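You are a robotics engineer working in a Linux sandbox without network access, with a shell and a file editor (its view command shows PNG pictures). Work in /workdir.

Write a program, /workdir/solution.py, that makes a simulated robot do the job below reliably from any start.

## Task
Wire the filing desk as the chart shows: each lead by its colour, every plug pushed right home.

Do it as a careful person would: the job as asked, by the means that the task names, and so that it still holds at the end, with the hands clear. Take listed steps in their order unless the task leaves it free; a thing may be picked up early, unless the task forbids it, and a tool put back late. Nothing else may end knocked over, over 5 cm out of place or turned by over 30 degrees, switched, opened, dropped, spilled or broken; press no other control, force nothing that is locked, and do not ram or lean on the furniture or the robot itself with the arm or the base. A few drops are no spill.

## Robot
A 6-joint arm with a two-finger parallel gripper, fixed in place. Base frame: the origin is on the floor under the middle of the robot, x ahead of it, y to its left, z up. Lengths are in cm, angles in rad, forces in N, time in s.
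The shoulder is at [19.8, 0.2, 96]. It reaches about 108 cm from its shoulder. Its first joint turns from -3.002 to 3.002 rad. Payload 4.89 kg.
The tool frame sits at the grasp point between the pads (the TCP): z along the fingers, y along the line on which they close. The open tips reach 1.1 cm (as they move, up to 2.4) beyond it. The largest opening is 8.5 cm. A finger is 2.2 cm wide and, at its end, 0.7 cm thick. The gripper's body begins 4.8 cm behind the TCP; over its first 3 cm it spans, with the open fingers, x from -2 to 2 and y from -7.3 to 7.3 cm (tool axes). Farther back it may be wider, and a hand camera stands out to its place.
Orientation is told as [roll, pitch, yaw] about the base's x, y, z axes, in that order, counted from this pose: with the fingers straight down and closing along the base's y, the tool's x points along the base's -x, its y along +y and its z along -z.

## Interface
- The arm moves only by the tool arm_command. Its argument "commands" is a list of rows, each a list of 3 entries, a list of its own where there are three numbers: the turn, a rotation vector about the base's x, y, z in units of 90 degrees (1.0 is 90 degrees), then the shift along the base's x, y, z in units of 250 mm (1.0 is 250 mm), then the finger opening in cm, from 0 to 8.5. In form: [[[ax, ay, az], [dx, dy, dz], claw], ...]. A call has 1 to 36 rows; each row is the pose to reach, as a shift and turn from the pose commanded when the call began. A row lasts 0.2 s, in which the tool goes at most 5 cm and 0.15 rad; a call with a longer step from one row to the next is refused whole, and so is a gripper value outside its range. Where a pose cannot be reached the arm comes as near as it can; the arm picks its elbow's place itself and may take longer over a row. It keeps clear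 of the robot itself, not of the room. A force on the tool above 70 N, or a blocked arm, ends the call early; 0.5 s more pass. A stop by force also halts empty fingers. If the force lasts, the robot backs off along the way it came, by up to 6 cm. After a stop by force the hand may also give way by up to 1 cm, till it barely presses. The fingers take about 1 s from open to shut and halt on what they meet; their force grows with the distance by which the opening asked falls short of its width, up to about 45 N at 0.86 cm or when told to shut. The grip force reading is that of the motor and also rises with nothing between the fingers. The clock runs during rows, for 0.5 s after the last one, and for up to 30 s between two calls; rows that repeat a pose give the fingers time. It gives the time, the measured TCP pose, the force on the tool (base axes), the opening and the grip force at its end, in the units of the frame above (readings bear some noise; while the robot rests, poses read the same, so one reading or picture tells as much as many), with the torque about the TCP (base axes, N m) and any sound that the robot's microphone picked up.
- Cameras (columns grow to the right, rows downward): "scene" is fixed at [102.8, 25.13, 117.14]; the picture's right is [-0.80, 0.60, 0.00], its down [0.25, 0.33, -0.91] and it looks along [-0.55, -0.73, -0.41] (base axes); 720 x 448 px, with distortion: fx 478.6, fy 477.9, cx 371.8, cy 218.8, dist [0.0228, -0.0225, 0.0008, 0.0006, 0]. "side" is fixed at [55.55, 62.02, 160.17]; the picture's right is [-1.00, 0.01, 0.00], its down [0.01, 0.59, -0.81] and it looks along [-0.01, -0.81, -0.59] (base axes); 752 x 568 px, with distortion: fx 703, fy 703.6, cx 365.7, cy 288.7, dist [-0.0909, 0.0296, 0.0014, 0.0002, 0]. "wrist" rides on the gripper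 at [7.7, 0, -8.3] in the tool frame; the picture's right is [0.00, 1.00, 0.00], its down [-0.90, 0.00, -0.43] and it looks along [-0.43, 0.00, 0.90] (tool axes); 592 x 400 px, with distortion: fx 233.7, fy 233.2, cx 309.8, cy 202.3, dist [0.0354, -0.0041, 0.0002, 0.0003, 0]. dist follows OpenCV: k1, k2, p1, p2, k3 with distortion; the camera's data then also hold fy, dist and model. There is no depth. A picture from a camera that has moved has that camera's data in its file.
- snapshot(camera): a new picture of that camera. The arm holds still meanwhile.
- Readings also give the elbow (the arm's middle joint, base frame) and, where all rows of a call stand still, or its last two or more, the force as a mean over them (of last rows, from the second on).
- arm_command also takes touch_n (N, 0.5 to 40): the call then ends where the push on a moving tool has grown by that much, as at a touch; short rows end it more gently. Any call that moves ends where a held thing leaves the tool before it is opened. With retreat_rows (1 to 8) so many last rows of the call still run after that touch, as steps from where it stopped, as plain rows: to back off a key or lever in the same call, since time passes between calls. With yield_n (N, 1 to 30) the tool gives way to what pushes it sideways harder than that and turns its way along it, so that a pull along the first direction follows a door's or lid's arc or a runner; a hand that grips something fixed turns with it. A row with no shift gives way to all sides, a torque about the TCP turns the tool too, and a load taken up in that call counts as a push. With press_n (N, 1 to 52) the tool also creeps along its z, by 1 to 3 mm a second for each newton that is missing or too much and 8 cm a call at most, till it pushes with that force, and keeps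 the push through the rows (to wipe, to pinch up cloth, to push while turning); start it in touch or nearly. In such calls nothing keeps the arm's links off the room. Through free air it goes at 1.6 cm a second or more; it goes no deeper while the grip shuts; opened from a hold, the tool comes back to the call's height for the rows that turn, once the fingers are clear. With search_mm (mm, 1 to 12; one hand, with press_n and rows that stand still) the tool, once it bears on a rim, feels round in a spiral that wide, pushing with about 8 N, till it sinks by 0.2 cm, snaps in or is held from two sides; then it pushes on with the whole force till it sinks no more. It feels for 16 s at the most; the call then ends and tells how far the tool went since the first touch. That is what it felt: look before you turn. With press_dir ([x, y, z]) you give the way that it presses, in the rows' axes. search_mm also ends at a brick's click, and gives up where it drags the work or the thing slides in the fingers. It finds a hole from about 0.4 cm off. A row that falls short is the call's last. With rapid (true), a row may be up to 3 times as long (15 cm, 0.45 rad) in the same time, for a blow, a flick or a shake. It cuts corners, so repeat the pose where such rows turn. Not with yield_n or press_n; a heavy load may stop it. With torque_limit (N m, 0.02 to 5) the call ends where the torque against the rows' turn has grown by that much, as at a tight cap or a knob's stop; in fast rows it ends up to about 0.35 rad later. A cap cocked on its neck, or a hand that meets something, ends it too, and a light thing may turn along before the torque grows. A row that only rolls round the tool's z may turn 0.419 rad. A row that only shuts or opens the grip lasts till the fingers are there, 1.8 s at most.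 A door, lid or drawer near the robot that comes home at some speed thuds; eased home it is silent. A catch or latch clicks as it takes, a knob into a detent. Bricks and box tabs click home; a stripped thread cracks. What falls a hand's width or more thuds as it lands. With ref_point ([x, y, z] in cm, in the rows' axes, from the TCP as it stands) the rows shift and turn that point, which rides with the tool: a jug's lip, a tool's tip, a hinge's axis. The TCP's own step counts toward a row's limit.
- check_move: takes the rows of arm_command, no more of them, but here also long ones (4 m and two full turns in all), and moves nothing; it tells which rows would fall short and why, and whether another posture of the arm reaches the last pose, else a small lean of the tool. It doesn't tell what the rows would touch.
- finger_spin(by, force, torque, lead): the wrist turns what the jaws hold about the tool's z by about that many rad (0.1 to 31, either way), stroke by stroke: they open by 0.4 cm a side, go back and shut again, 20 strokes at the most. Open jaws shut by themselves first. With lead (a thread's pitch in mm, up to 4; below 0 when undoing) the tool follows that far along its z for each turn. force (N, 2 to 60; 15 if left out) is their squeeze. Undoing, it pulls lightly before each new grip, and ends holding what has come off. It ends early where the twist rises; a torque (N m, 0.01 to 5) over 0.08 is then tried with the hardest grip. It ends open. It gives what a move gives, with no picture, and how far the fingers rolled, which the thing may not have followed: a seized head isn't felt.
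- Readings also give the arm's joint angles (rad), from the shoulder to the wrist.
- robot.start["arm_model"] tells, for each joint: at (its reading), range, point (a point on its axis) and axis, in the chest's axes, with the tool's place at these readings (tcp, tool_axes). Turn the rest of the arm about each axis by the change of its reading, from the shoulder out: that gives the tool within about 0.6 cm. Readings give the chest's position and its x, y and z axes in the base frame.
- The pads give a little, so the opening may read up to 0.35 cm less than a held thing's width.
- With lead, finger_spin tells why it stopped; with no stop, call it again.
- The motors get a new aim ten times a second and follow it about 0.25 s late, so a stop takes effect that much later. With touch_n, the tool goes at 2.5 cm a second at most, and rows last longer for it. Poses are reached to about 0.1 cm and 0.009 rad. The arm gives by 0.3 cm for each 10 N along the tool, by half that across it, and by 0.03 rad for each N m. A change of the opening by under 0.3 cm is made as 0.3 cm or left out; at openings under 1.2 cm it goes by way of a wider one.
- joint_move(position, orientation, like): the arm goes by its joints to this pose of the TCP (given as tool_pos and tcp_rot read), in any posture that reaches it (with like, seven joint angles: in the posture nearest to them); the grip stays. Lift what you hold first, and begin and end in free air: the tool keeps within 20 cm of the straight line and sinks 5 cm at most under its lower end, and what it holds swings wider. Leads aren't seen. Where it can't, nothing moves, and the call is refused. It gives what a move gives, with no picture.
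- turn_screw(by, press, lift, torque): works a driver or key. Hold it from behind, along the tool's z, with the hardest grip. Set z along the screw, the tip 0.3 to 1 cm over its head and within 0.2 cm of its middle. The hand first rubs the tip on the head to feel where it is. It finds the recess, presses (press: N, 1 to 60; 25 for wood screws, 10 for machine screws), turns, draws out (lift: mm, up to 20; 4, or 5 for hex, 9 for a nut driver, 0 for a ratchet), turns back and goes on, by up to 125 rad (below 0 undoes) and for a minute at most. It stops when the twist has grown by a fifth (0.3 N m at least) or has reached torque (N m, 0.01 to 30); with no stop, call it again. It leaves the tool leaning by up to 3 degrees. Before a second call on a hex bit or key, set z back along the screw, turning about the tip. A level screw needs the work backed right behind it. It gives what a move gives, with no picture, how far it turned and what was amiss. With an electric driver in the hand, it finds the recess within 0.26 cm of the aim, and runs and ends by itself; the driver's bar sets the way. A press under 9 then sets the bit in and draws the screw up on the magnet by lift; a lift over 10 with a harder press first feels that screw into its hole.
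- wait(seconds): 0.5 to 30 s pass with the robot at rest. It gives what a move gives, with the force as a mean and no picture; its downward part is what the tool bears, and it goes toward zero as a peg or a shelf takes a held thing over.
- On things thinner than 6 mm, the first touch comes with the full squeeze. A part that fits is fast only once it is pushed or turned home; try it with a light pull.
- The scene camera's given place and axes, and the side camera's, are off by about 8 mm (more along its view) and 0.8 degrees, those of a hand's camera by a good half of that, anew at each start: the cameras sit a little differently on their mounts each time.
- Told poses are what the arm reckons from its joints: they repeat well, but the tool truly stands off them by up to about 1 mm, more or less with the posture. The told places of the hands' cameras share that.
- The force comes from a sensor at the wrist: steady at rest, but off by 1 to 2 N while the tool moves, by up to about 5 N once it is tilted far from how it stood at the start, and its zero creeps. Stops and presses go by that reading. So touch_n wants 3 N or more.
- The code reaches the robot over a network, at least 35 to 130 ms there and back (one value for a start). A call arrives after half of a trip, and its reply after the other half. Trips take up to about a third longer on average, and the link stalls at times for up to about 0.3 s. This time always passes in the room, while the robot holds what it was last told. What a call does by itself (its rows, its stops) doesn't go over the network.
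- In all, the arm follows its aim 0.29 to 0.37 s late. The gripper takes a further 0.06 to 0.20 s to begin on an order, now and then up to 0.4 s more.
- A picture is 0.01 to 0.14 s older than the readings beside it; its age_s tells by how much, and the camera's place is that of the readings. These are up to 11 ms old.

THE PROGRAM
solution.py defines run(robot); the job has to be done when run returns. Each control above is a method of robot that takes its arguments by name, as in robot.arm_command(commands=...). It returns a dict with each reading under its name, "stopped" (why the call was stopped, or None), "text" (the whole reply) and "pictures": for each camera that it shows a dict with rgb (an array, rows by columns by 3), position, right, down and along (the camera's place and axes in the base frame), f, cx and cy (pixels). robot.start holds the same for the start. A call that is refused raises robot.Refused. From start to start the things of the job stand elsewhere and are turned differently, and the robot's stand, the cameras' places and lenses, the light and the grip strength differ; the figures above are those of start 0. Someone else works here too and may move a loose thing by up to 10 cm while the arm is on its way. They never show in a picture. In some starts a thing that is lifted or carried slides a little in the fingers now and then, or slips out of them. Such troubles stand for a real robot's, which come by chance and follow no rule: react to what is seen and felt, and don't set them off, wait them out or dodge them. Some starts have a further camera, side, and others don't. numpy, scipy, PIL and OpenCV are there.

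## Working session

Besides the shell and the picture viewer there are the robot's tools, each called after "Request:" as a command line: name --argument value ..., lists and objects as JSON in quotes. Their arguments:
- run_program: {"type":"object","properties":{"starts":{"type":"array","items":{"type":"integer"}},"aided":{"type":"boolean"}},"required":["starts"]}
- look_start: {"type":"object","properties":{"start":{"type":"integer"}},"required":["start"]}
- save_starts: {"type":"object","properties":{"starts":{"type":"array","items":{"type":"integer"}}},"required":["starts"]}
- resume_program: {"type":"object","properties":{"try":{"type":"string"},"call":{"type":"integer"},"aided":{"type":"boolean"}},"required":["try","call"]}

Start 0 reads:
time_s: 0.0
tool_pos: [19.97, -44.87, 110.79]
tcp_rot: [-0.002, 0.0, 0.0]
contact_force: [0.0, 0.0, 0.0]
ft_torque: [0.0, 0.0, 0.0]
grip_width: 8.5
grasp_force: 0.0
joint angles: [-1.559, -0.096, 0.0, 1.752, 1.658, 1.571, -1.559]
elbow: [6.6, 4.09, 138.3]
chest position: [0.01, 0.01, 96.0]
chest axes: [[1.0, 0.0, 0.0], [0.0, 1.0, 0.0], [0.0, 0.0, 1.0]]
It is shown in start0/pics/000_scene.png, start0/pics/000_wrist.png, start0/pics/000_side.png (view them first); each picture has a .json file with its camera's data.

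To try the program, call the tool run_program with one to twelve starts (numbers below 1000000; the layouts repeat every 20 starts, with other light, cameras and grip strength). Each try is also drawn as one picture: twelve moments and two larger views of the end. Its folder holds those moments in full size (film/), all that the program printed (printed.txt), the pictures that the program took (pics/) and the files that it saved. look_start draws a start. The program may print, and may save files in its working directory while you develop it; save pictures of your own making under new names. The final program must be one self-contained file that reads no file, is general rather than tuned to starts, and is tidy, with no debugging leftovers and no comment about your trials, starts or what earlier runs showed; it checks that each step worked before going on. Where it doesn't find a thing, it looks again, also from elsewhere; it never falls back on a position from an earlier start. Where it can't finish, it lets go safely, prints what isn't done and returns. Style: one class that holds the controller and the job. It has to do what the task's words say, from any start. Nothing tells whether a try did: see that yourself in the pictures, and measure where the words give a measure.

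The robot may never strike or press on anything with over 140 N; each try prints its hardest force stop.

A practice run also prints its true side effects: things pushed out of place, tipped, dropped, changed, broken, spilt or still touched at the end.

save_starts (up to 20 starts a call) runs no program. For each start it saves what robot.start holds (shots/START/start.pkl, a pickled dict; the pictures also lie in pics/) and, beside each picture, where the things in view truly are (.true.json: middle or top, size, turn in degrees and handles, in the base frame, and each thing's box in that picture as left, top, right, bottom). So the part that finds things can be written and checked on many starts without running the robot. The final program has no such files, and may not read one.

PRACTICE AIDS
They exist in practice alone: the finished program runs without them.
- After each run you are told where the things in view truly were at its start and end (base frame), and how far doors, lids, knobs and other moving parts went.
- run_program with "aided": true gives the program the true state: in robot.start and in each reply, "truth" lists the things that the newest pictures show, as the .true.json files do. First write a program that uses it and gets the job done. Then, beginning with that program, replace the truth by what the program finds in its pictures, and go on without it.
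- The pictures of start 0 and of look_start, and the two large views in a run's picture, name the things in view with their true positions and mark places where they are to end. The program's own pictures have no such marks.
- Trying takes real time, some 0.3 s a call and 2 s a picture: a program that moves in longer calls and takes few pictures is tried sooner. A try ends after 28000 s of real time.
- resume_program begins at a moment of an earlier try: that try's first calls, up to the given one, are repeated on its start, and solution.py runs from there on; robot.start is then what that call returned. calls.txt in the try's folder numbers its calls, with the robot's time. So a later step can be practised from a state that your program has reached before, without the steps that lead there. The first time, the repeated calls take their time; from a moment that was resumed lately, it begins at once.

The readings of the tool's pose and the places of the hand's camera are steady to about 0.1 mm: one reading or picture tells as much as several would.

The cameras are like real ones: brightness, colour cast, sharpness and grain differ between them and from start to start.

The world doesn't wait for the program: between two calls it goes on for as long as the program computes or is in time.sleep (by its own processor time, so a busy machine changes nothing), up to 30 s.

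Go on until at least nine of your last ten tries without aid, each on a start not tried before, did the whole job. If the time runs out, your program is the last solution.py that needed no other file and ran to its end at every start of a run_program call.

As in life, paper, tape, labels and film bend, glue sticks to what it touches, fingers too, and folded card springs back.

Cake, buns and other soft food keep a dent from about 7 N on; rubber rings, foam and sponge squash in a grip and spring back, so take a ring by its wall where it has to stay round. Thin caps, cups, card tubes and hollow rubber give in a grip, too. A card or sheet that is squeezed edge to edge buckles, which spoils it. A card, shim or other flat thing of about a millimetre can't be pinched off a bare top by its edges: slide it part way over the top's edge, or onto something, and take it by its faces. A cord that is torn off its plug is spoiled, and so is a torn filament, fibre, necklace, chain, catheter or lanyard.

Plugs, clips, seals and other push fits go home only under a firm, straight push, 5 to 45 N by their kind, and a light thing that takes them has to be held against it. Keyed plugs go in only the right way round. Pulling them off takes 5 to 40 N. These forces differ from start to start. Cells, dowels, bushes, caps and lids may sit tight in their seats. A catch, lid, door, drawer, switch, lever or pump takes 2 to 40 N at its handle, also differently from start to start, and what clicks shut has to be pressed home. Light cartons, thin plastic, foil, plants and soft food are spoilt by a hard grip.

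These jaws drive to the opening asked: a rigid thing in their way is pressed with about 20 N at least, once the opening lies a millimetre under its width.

```bash
cd /workdir; ls -laR . | head -50; for f in start0/pics/*.json; do echo $f; cat $f; echo; done; nproc; free -g; python3 -c "import cv2, scipy, numpy; print(cv2.__version__, scipy.__version__, numpy.__version__)"; pip list 2>/dev/null
```

```text
.:
total 16
drwxr-xr-x  4 agent agent 4096 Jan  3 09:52 .
drwxr-xr-x 22 root  root  4096 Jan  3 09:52 ..
drwxr-xr-x  2 agent agent 4096 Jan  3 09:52 pics
drwxr-xr-x  3 agent agent 4096 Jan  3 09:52 start0

./pics:
total 8
drwxr-xr-x 2 agent agent 4096 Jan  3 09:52 .
drwxr-xr-x 4 agent agent 4096 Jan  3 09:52 ..

./start0:
total 12
drwxr-xr-x 3 agent agent 4096 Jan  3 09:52 .
drwxr-xr-x 4 agent agent 4096 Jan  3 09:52 ..
drwxr-xr-x 2 agent agent 4096 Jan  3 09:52 pics

./start0/pics:
total 1440
drwxr-xr-x 2 agent agent   4096 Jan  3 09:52 .
drwxr-xr-x 3 agent agent   4096 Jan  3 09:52 ..
-rw-r--r-- 1 agent agent    274 Jan  1  1970 000_scene.json
-rw-r--r-- 1 agent agent 486204 Jan  1  1970 000_scene.png
-rw-r--r-- 1 agent agent    274 Jan  1  1970 000_side.json
-rw-r--r-- 1 agent agent 592518 Jan  1  1970 000_side.png
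-rw-r--r-- 1 agent agent    274 Jan  1  1970 000_wrist.json
-rw-r--r-- 1 agent agent 369846 Jan  1  1970 000_wrist.png
start0/pics/000_scene.json
{"position": [102.8, 25.13, 117.14], "right": [-0.8001, 0.5999, 0.0], "down": [0.2451, 0.3269, -0.9127], "along": [-0.5475, -0.7302, -0.4086], "f": 478.6, "cx": 371.8, "cy": 218.8, "fy": 477.9, "dist": [0.0228, -0.0225, 0.0008, 0.0006, 0], "model": "radial", "age_s": 0.092}
start0/pics/000_side.json
{"position": [55.55, 62.02, 160.17], "right": [-0.9999, 0.0134, 0.0], "down": [0.0079, 0.5913, -0.8064], "along": [-0.0108, -0.8064, -0.5913], "f": 703.0, "cx": 365.7, "cy": 288.7, "fy": 703.6, "dist": [-0.0909, 0.0296, 0.0014, 0.0002, 0], "model": "radial", "age_s": 0.078}
start0/pics/000_wrist.json
{"position": [12.27, -44.93, 119.01], "right": [0.0005, 1.0, -0.0004], "down": [0.9024, -0.0002, 0.4307], "along": [0.4307, -0.0005, -0.9024], "f": 233.7, "cx": 309.8, "cy": 202.3, "fy": 233.2, "dist": [0.0354, -0.0041, 0.0002, 0.0003, 0], "model": "radial", "age_s": 0.035}
2
               total        used        free      shared  buff/cache   available
Mem:               3           0           3           0           0           3
Swap:              0           0           0
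4.12.0 1.16.1 2.3.5
```

View /workdir/start0/pics/000_scene.png

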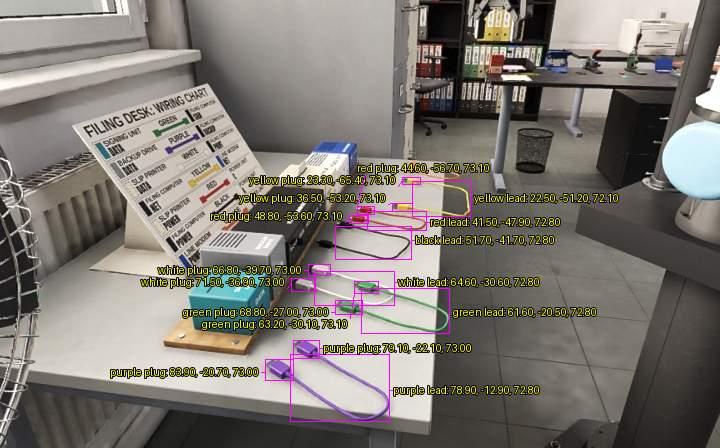

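View /workdir/start0/pics/000_wrist.png

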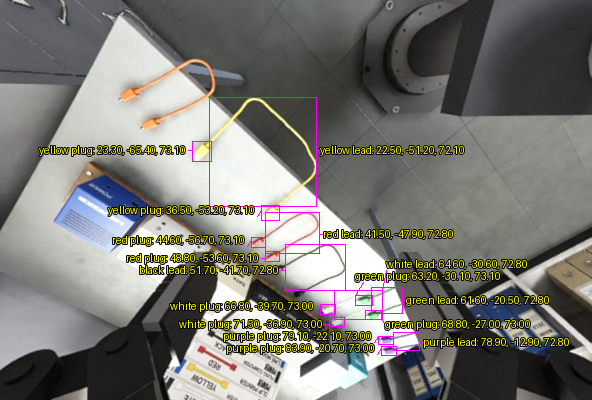

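View /workdir/start0/pics/000_side.png

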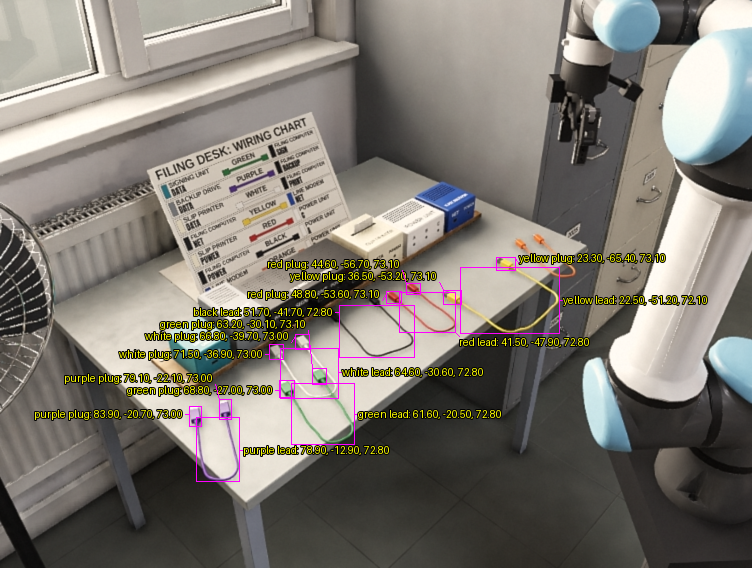

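Request:
save_starts --starts '[0,1,2,3,4,5,6,7,8,9,10,11,12,13,14,15,16,17,18,19]'

```text
shots/0: start.pkl, pics/000_scene.true.json, pics/000_wrist.true.json, pics/000_side.true.json
shots/1: start.pkl, pics/000_scene.true.json, pics/000_wrist.true.json, pics/000_side.true.json
shots/2: start.pkl, pics/000_scene.true.json, pics/000_wrist.true.json, pics/000_side.true.json
shots/3: start.pkl, pics/000_scene.true.json, pics/000_wrist.true.json, pics/000_side.true.json
shots/4: start.pkl, pics/000_scene.true.json, pics/000_wrist.true.json, pics/000_side.true.json
shots/5: start.pkl, pics/000_scene.true.json, pics/000_wrist.true.json, pics/000_side.true.json
shots/6: start.pkl, pics/000_scene.true.json, pics/000_wrist.true.json, pics/000_side.true.json
shots/7: start.pkl, pics/000_scene.true.json, pics/000_wrist.true.json, pics/000_side.true.json
shots/8: start.pkl, pics/000_scene.true.json, pics/000_wrist.true.json, pics/000_side.true.json
shots/9: start.pkl, pics/000_scene.true.json, pics/000_wrist.true.json, pics/000_side.true.json
shots/10: start.pkl, pics/000_scene.true.json, pics/000_wrist.true.json, pics/000_side.true.json
shots/11: start.pkl, pics/000_scene.true.json, pics/000_wrist.true.json, pics/000_side.true.json
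shots/12: start.pkl, pics/000_scene.true.json, pics/000_wrist.true.json, pics/000_side.true.json
shots/13: start.pkl, pics/000_scene.true.json, pics/000_wrist.true.json, pics/000_side.true.json
shots/14: start.pkl, pics/000_scene.true.json, pics/000_wrist.true.json, pics/000_side.true.json
shots/15: start.pkl, pics/000_scene.true.json, pics/000_wrist.true.json, pics/000_side.true.json
shots/16: start.pkl, pics/000_scene.true.json, pics/000_wrist.true.json, pics/000_side.true.json
shots/17: start.pkl, pics/000_scene.true.json, pics/000_wrist.true.json, pics/000_side.true.json
shots/18: start.pkl, pics/000_scene.true.json, pics/000_wrist.true.json, pics/000_side.true.json
shots/19: start.pkl, pics/000_scene.true.json, pics/000_wrist.true.json, pics/000_side.true.json
```

```bash
cd /workdir; mkdir -p dev view; python3 - <<'E'
import pickle, cv2, numpy as np
for cam in ['side','scene','wrist']:
  for g in range(0,20,6):
    ims=[]
    for i in range(g,min(g+6,20)):
        s=pickle.load(open(f'shots/{i}/start.pkl','rb'))
        p=s['pictures'].get(cam)
        im=np.zeros((480,660,3),np.uint8)
        if p is not None:
            r=p['rgb'][...,::-1]; k=min(660/r.shape[1],480/r.shape[0]); r=cv2.resize(r,None,fx=k,fy=k,interpolation=cv2.INTER_AREA)
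            im[:r.shape[0],:r.shape[1]]=r[:480,:660]
        cv2.putText(im,str(i),(10,30),0,1,(0,255,255),2)
        ims.append(im)
    while len(ims)<6: ims.append(np.zeros_like(ims[0]))
    cv2.imwrite(f'view/{cam}_{g}.jpg',np.vstack([np.hstack(ims[:3]),np.hstack(ims[3:])]))
for i in range(20):
    s=pickle.load(open(f'shots/{i}/start.pkl','rb'))
    print(i,s['tool_pos'],s['tcp_rot'],s['chest position'],{c:(p['rgb'].shape[:2],round(p['f']),np.round(p['position']).tolist()) for c,p in s['pictures'].items()})
E
```

```text
0 [19.97, -44.87, 110.79] [-0.002, 0.0, 0.0] [0.01, 0.01, 96.0] {'scene': ((448, 720), 479, [103.0, 25.0, 117.0]), 'wrist': ((400, 592), 234, [12.0, -45.0, 119.0]), 'side': ((568, 752), 703, [56.0, 62.0, 160.0])}
1 [13.56, 48.33, 108.92] [0.0, 0.0, 0.0] [-0.01, 0.01, 96.0] {'scene': ((448, 720), 613, [-10.0, 84.0, 137.0]), 'wrist': ((400, 592), 234, [6.0, 48.0, 117.0]), 'side': ((568, 752), 530, [75.0, -27.0, 159.0])}
2 [-7.42, 48.51, 102.97] [0.002, -0.002, 0.002] [0.0, -0.01, 95.98] {'scene': ((448, 720), 433, [64.0, -15.0, 153.0]), 'wrist': ((400, 592), 234, [-15.0, 48.0, 111.0]), 'side': ((568, 752), 609, [-29.0, 84.0, 151.0])}
3 [-14.79, 53.15, 100.55] [0.0, 0.0, 0.002] [-0.0, 0.01, 95.99] {'scene': ((448, 720), 398, [70.0, -8.0, 156.0]), 'wrist': ((400, 592), 234, [-23.0, 53.0, 109.0]), 'side': ((568, 752), 703, [57.0, -72.0, 207.0])}
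4 [42.25, -41.45, 108.76] [0.002, 0.002, -0.003] [0.01, -0.01, 96.0] {'scene': ((448, 720), 497, [84.0, 37.0, 145.0]), 'wrist': ((400, 592), 234, [35.0, -42.0, 117.0]), 'side': ((568, 752), 703, [-53.0, -39.0, 170.0])}
5 [53.74, 15.78, 110.84] [0.0, 0.0, 0.0] [-0.0, 0.01, 96.01] {'scene': ((448, 720), 554, [-35.0, 86.0, 116.0]), 'wrist': ((400, 592), 234, [46.0, 16.0, 119.0]), 'side': ((568, 752), 703, [-89.0, 80.0, 185.0])}
6 [55.72, 32.04, 100.99] [0.0, -0.002, 0.0] [-0.02, -0.0, 95.99] {'scene': ((448, 720), 578, [-30.0, 41.0, 128.0]), 'wrist': ((400, 592), 234, [48.0, 32.0, 109.0]), 'side': ((568, 752), 703, [-74.0, 70.0, 198.0])}
7 [54.55, 23.74, 110.64] [0.0, -0.002, 0.0] [0.0, 0.01, 96.0] {'scene': ((448, 720), 570, [-31.0, 47.0, 136.0]), 'wrist': ((400, 592), 234, [47.0, 24.0, 119.0]), 'side': ((568, 752), 570, [79.0, -30.0, 136.0])}
8 [23.2, 49.46, 106.35] [0.0, 0.0, 0.0] [0.02, -0.0, 96.0] {'scene': ((448, 720), 577, [-42.0, 49.0, 118.0]), 'wrist': ((400, 592), 234, [16.0, 49.0, 115.0]), 'side': ((568, 752), 703, [43.0, -38.0, 190.0])}
9 [33.23, 50.77, 103.41] [0.0, -0.002, 0.002] [0.0, 0.0, 96.0] {'scene': ((448, 720), 433, [73.0, -16.0, 150.0]), 'wrist': ((400, 592), 234, [26.0, 51.0, 112.0]), 'side': ((568, 752), 703, [-55.0, 56.0, 172.0])}
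10 [24.64, 43.17, 105.86] [-0.002, 0.0, 0.005] [0.02, -0.0, 96.0] {'scene': ((448, 720), 552, [-38.0, 86.0, 115.0]), 'wrist': ((400, 592), 234, [17.0, 43.0, 114.0]), 'side': ((568, 752), 549, [64.0, -28.0, 143.0])}
11 [60.27, 12.88, 105.13] [0.0, -0.002, 0.0] [0.01, 0.0, 96.01] {'scene': ((448, 720), 528, [-16.0, 89.0, 123.0]), 'wrist': ((400, 592), 234, [53.0, 13.0, 113.0]), 'side': ((568, 752), 703, [-62.0, 48.0, 209.0])}
12 [16.08, 45.46, 106.64] [0.0, 0.0, 0.0] [-0.02, -0.01, 96.0] {'scene': ((448, 720), 568, [-37.0, 113.0, 107.0]), 'wrist': ((400, 592), 234, [8.0, 45.0, 115.0]), 'side': ((568, 752), 505, [51.0, -7.0, 167.0])}
13 [-7.63, 44.58, 106.81] [0.0, -0.002, 0.0] [0.0, 0.0, 96.0] {'scene': ((448, 720), 517, [-32.0, 94.0, 148.0]), 'wrist': ((400, 592), 234, [-15.0, 45.0, 115.0]), 'side': ((568, 752), 504, [39.0, -10.0, 158.0])}
14 [17.85, 50.96, 104.51] [-0.002, 0.0, 0.0] [-0.0, 0.01, 95.98] {'scene': ((448, 720), 535, [11.0, 98.0, 126.0]), 'wrist': ((400, 592), 234, [10.0, 51.0, 113.0]), 'side': ((568, 752), 510, [23.0, -43.0, 145.0])}
15 [24.01, 38.83, 101.86] [0.0, 0.0, 0.002] [-0.01, 0.0, 96.02] {'scene': ((448, 720), 472, [-15.0, 71.0, 170.0]), 'wrist': ((400, 592), 234, [16.0, 39.0, 110.0]), 'side': ((568, 752), 466, [49.0, 1.0, 170.0])}
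16 [41.4, 38.83, 109.46] [0.002, 0.002, 0.0] [0.01, -0.0, 96.0] {'scene': ((448, 720), 523, [18.0, 76.0, 118.0]), 'wrist': ((400, 592), 234, [34.0, 39.0, 118.0]), 'side': ((568, 752), 502, [48.0, -56.0, 150.0])}
17 [28.2, 34.58, 106.78] [0.0, 0.0, 0.002] [0.0, 0.01, 96.0] {'scene': ((448, 720), 427, [72.0, -21.0, 155.0]), 'wrist': ((400, 592), 234, [21.0, 34.0, 115.0]), 'side': ((568, 752), 703, [-40.0, 55.0, 179.0])}
18 [6.9, 44.05, 100.21] [0.002, 0.0, 0.0] [-0.0, -0.01, 96.01] {'scene': ((448, 720), 526, [-23.0, 77.0, 143.0]), 'wrist': ((400, 592), 234, [-1.0, 44.0, 108.0]), 'side': ((568, 752), 539, [70.0, -27.0, 147.0])}
19 [48.33, -2.95, 100.21] [-0.002, 0.0, 0.002] [-0.0, -0.0, 96.01] {'scene': ((448, 720), 508, [86.0, 33.0, 114.0]), 'wrist': ((400, 592), 234, [41.0, -3.0, 108.0]), 'side': ((568, 752), 478, [-12.0, -64.0, 167.0])}
```

View /workdir/view/side_0.jpg

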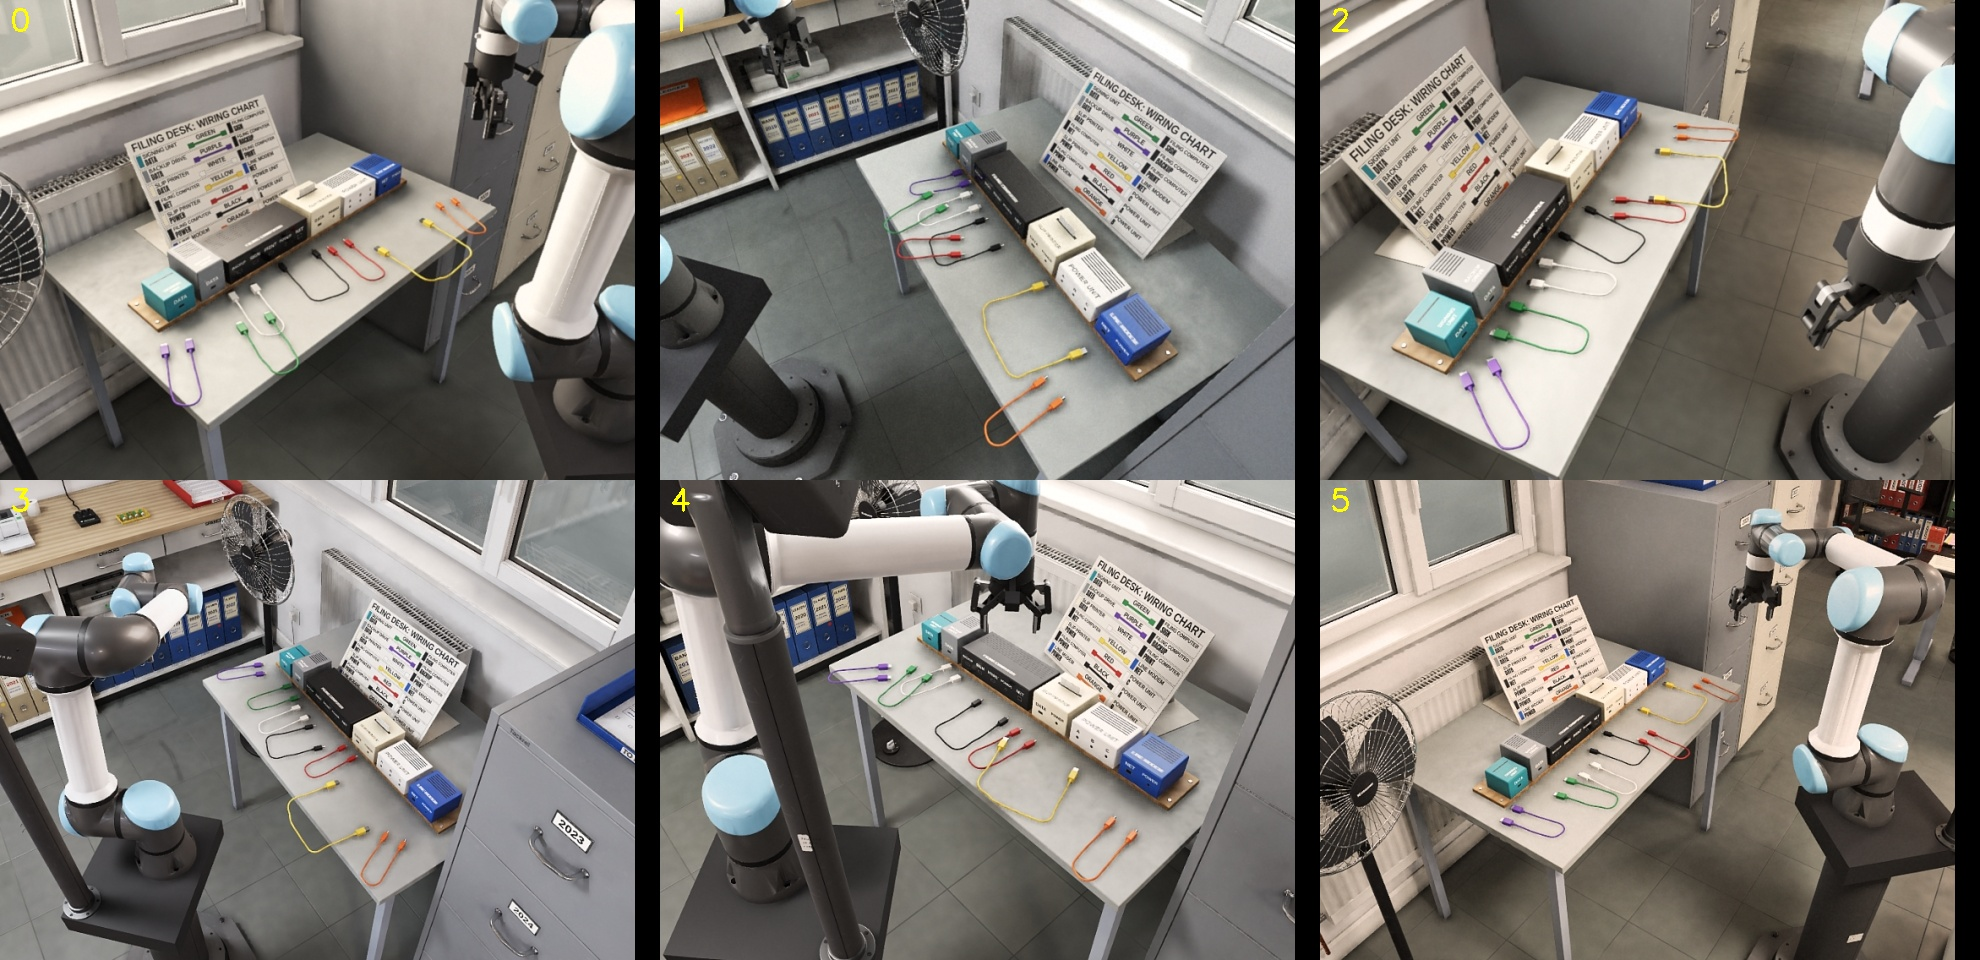

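View /workdir/view/scene_0.jpg

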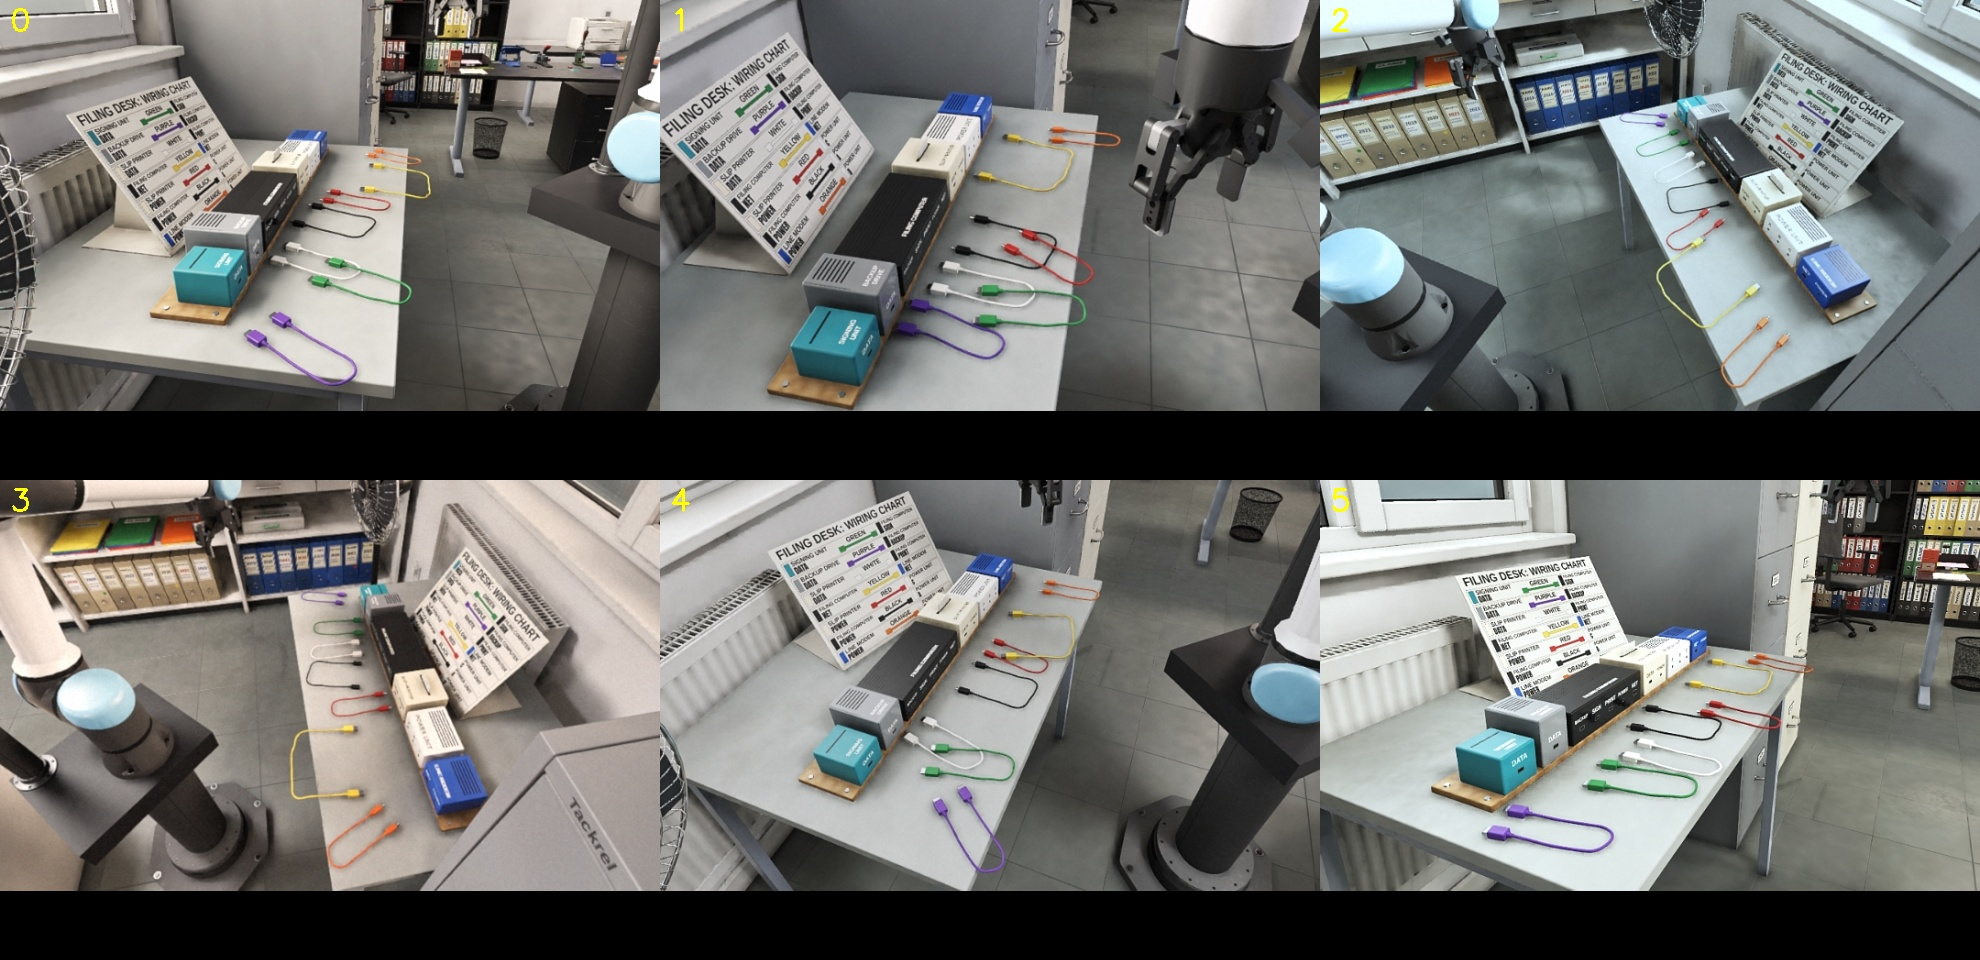

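View /workdir/view/wrist_0.jpg

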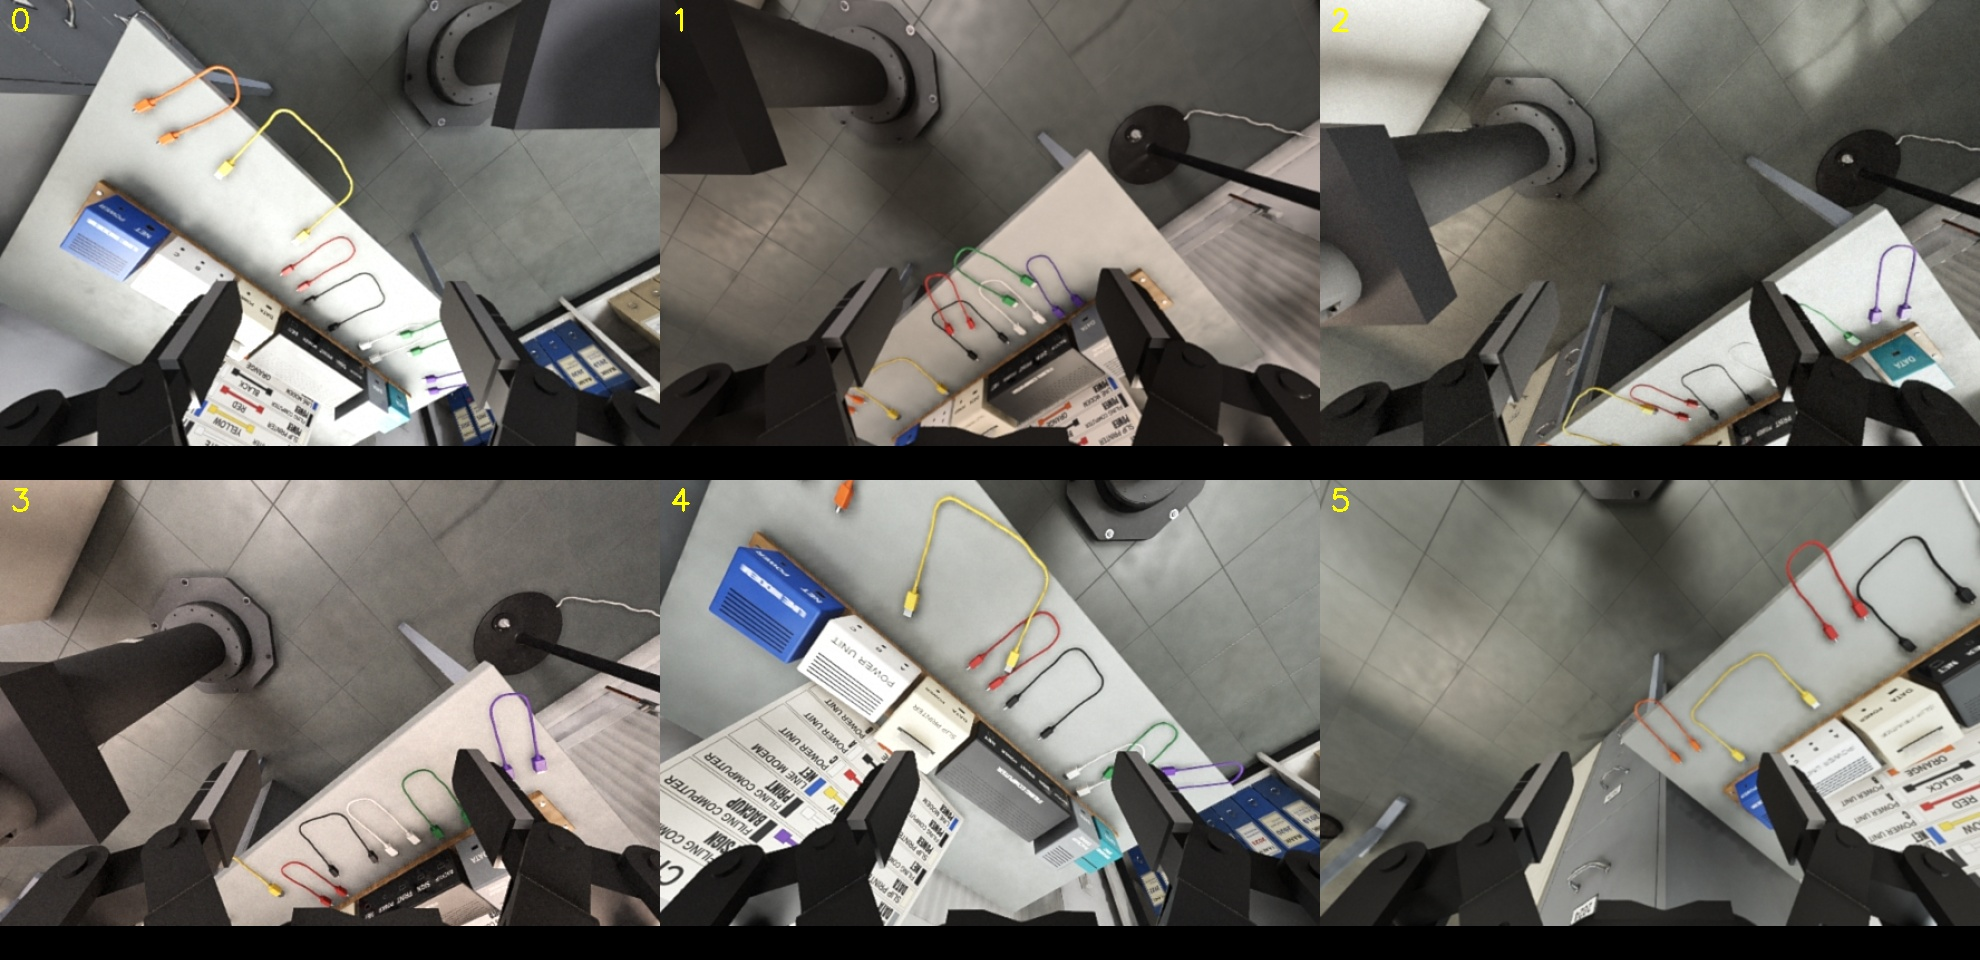

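View /workdir/view/side_6.jpg

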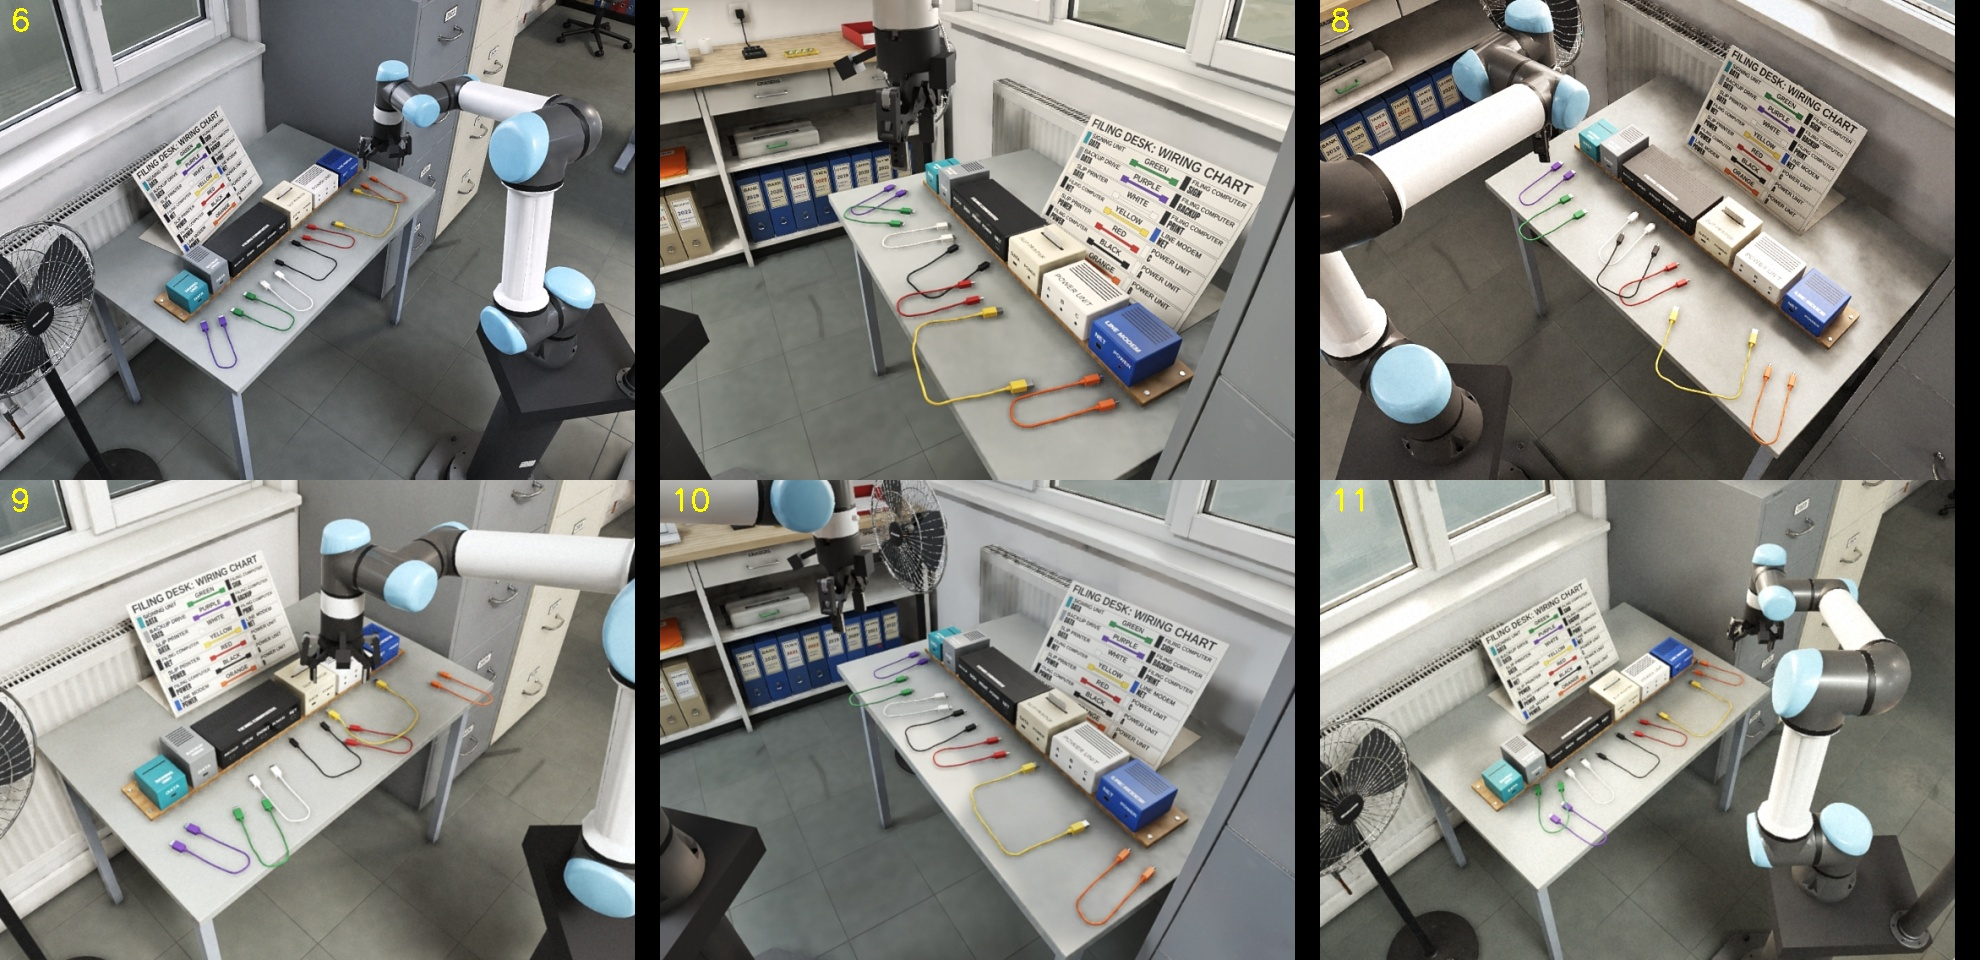

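View /workdir/view/side_12.jpg

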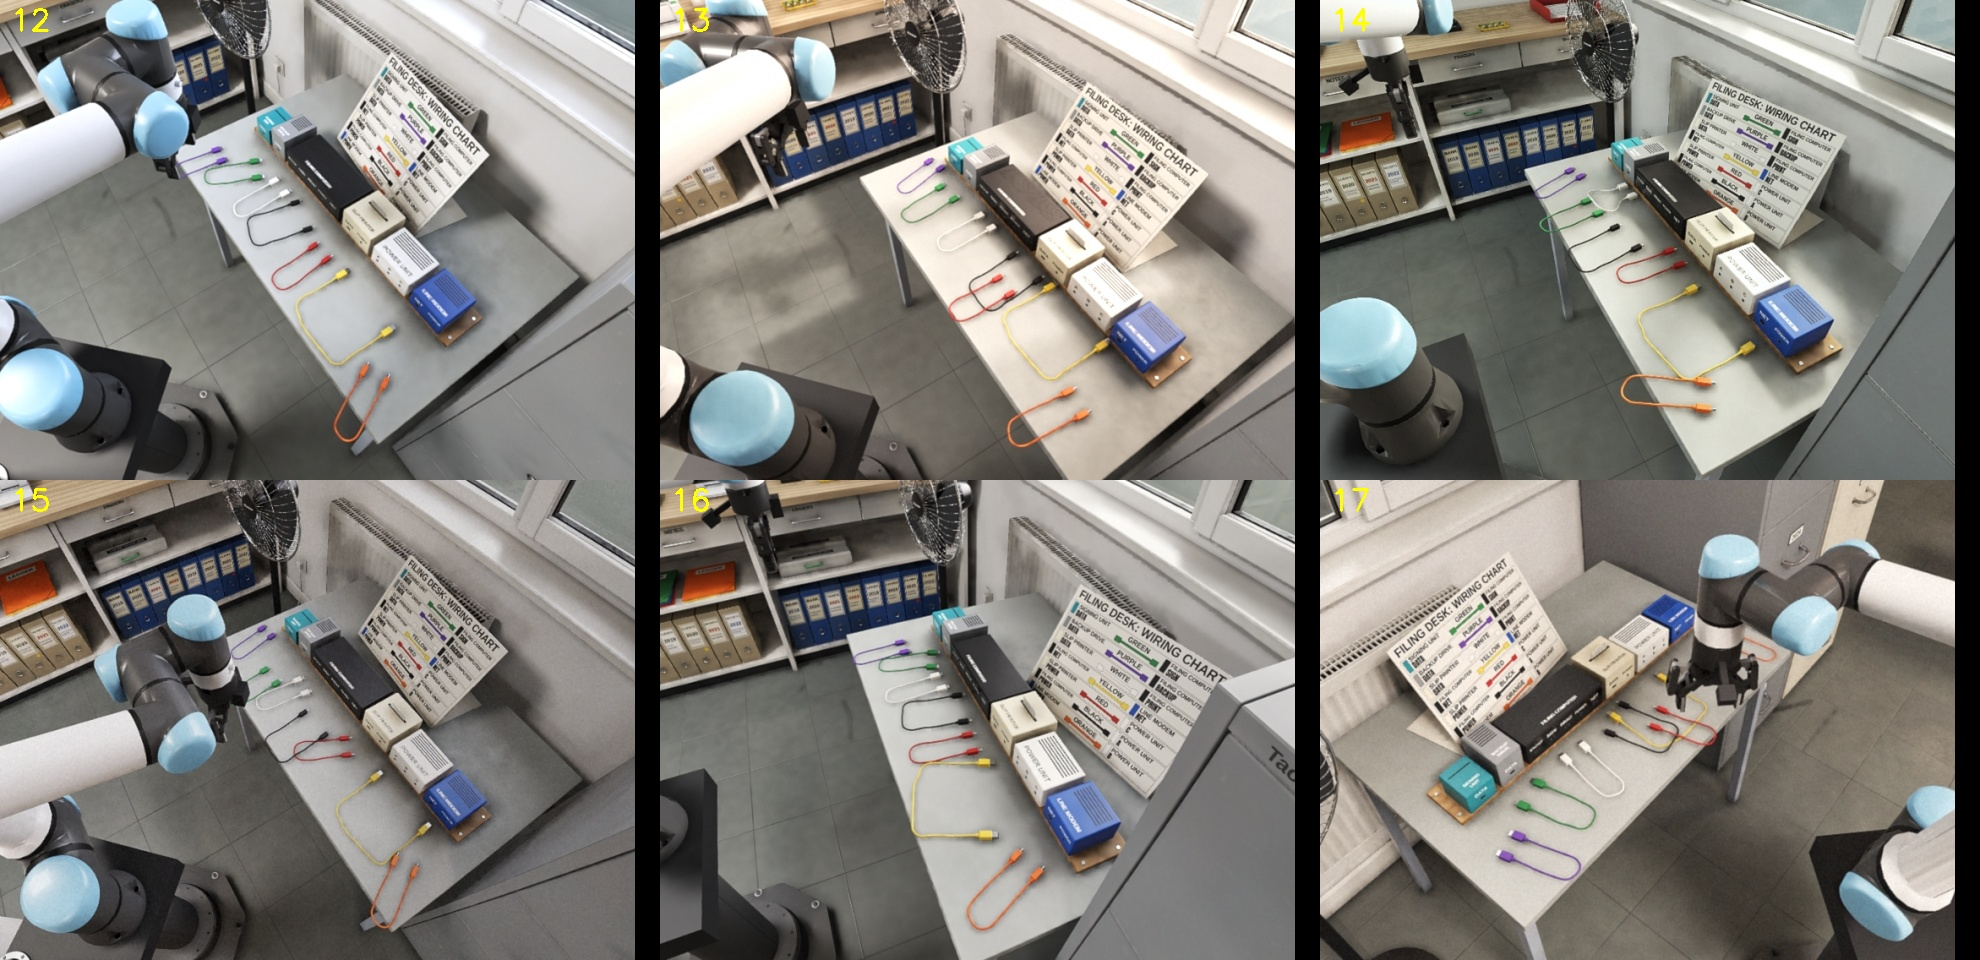

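```bash
cd /workdir; python3 - <<'E'
import json,glob,numpy as np
names=set()
for i in range(20):
    T={}
    for f in glob.glob(f'shots/{i}/pics/*.true.json'):
        for t in json.load(open(f))['things']:
            names.add(t['name'])
            T[(t['name'],tuple(t['centre']))]=t
    print(i,len([k for k in T if 'plug' in k[0]]), sorted(set(t['foot_top_z'][0] for t in T.values() if 'foot_top_z' in t)), sorted(set(t['tilt'] for t in T.values() if 'tilt' in t)), {t['name'].split()[0]:t['size'] for t in T.values() if 'size' in t} if i<4 else '')
print(names)
E
```

```text
0 10 [72.5] [88, 90] {'green': [1.7, 1.1, 4.3], 'purple': [1.7, 1.1, 4.3], 'white': [1.7, 1.1, 4.3], 'yellow': [1.5, 1.3, 4.7], 'red': [1.2, 1.2, 4.4]}
1 10 [72.5] [88, 90] {'green': [1.7, 1.1, 4.3], 'purple': [1.7, 1.1, 4.3], 'white': [1.7, 1.1, 4.3], 'yellow': [1.5, 1.3, 4.7], 'red': [1.2, 1.2, 4.4]}
2 10 [72.5] [90] {'green': [1.7, 1.1, 4.3], 'purple': [1.7, 1.1, 4.3], 'white': [1.7, 1.1, 4.3], 'yellow': [1.5, 1.3, 4.7], 'red': [1.2, 1.2, 4.4]}
3 10 [72.5] [90] {'green': [1.7, 1.1, 4.3], 'purple': [1.7, 1.1, 4.3], 'white': [1.7, 1.1, 4.3], 'yellow': [1.5, 1.3, 4.7], 'red': [1.2, 1.2, 4.4]}
4 10 [72.5] [88, 89, 90] 
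5 10 [72.5] [90] 
6 10 [72.5] [89, 90] 
7 10 [72.5] [89, 90] 
8 10 [72.5] [89, 90] 
9 10 [72.5] [90] 
10 10 [72.5] [90] 
11 10 [72.5] [90] 
12 10 [72.5] [90] 
13 10 [72.5] [88, 90] 
14 10 [72.5] [90] 
15 10 [72.5] [90] 
16 10 [72.5] [90] 
17 10 [72.4, 72.5] [85, 90] 
18 10 [72.5] [90] 
19 10 [72.5] [89, 90] 
{'green lead', 'purple lead', 'yellow plug', 'white lead', 'green plug', 'black lead', 'yellow lead', 'purple plug', 'red lead', 'white plug', 'red plug'}
```

Request:
look_start --start 7

```text
time_s: 0.0
tool_pos: [54.55, 23.74, 110.64]
tcp_rot: [0.0, -0.002, 0.0]
contact_force: [0.0, 0.0, 0.0]
ft_torque: [0.0, 0.0, 0.0]
grip_width: 8.5
grasp_force: 0.0
joint angles: [0.204, 0.079, 0.0, 1.583, 1.662, 1.571, 0.202]
elbow: [9.09, 1.4, 138.39]
chest position: [0.0, 0.01, 96.0]
chest axes: [[1.0, 0.0, 0.0], [0.0, 1.0, 0.0], [0.0, 0.0, 1.0]]
pictures: runs/002_start7/pics/000_scene.png, runs/002_start7/pics/000_wrist.png, runs/002_start7/pics/000_side.png
```

```bash
cd /workdir; python3 - <<'E'
import cv2, numpy as np
a=cv2.imread('shots/0/pics/000_side.png')[100:330,130:400]
b=cv2.imread('shots/7/pics/000_side.png')[120:410,440:730]
c=cv2.imread('shots/17/pics/000_side.png')[70:330,60:330]
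ims=[cv2.resize(x,None,fx=700/x.shape[0],fy=700/x.shape[0],interpolation=cv2.INTER_CUBIC)[:700] for x in (a,b,c)]
cv2.imwrite('view/a.jpg',np.hstack(ims))
E
```

```text
(no output)
```

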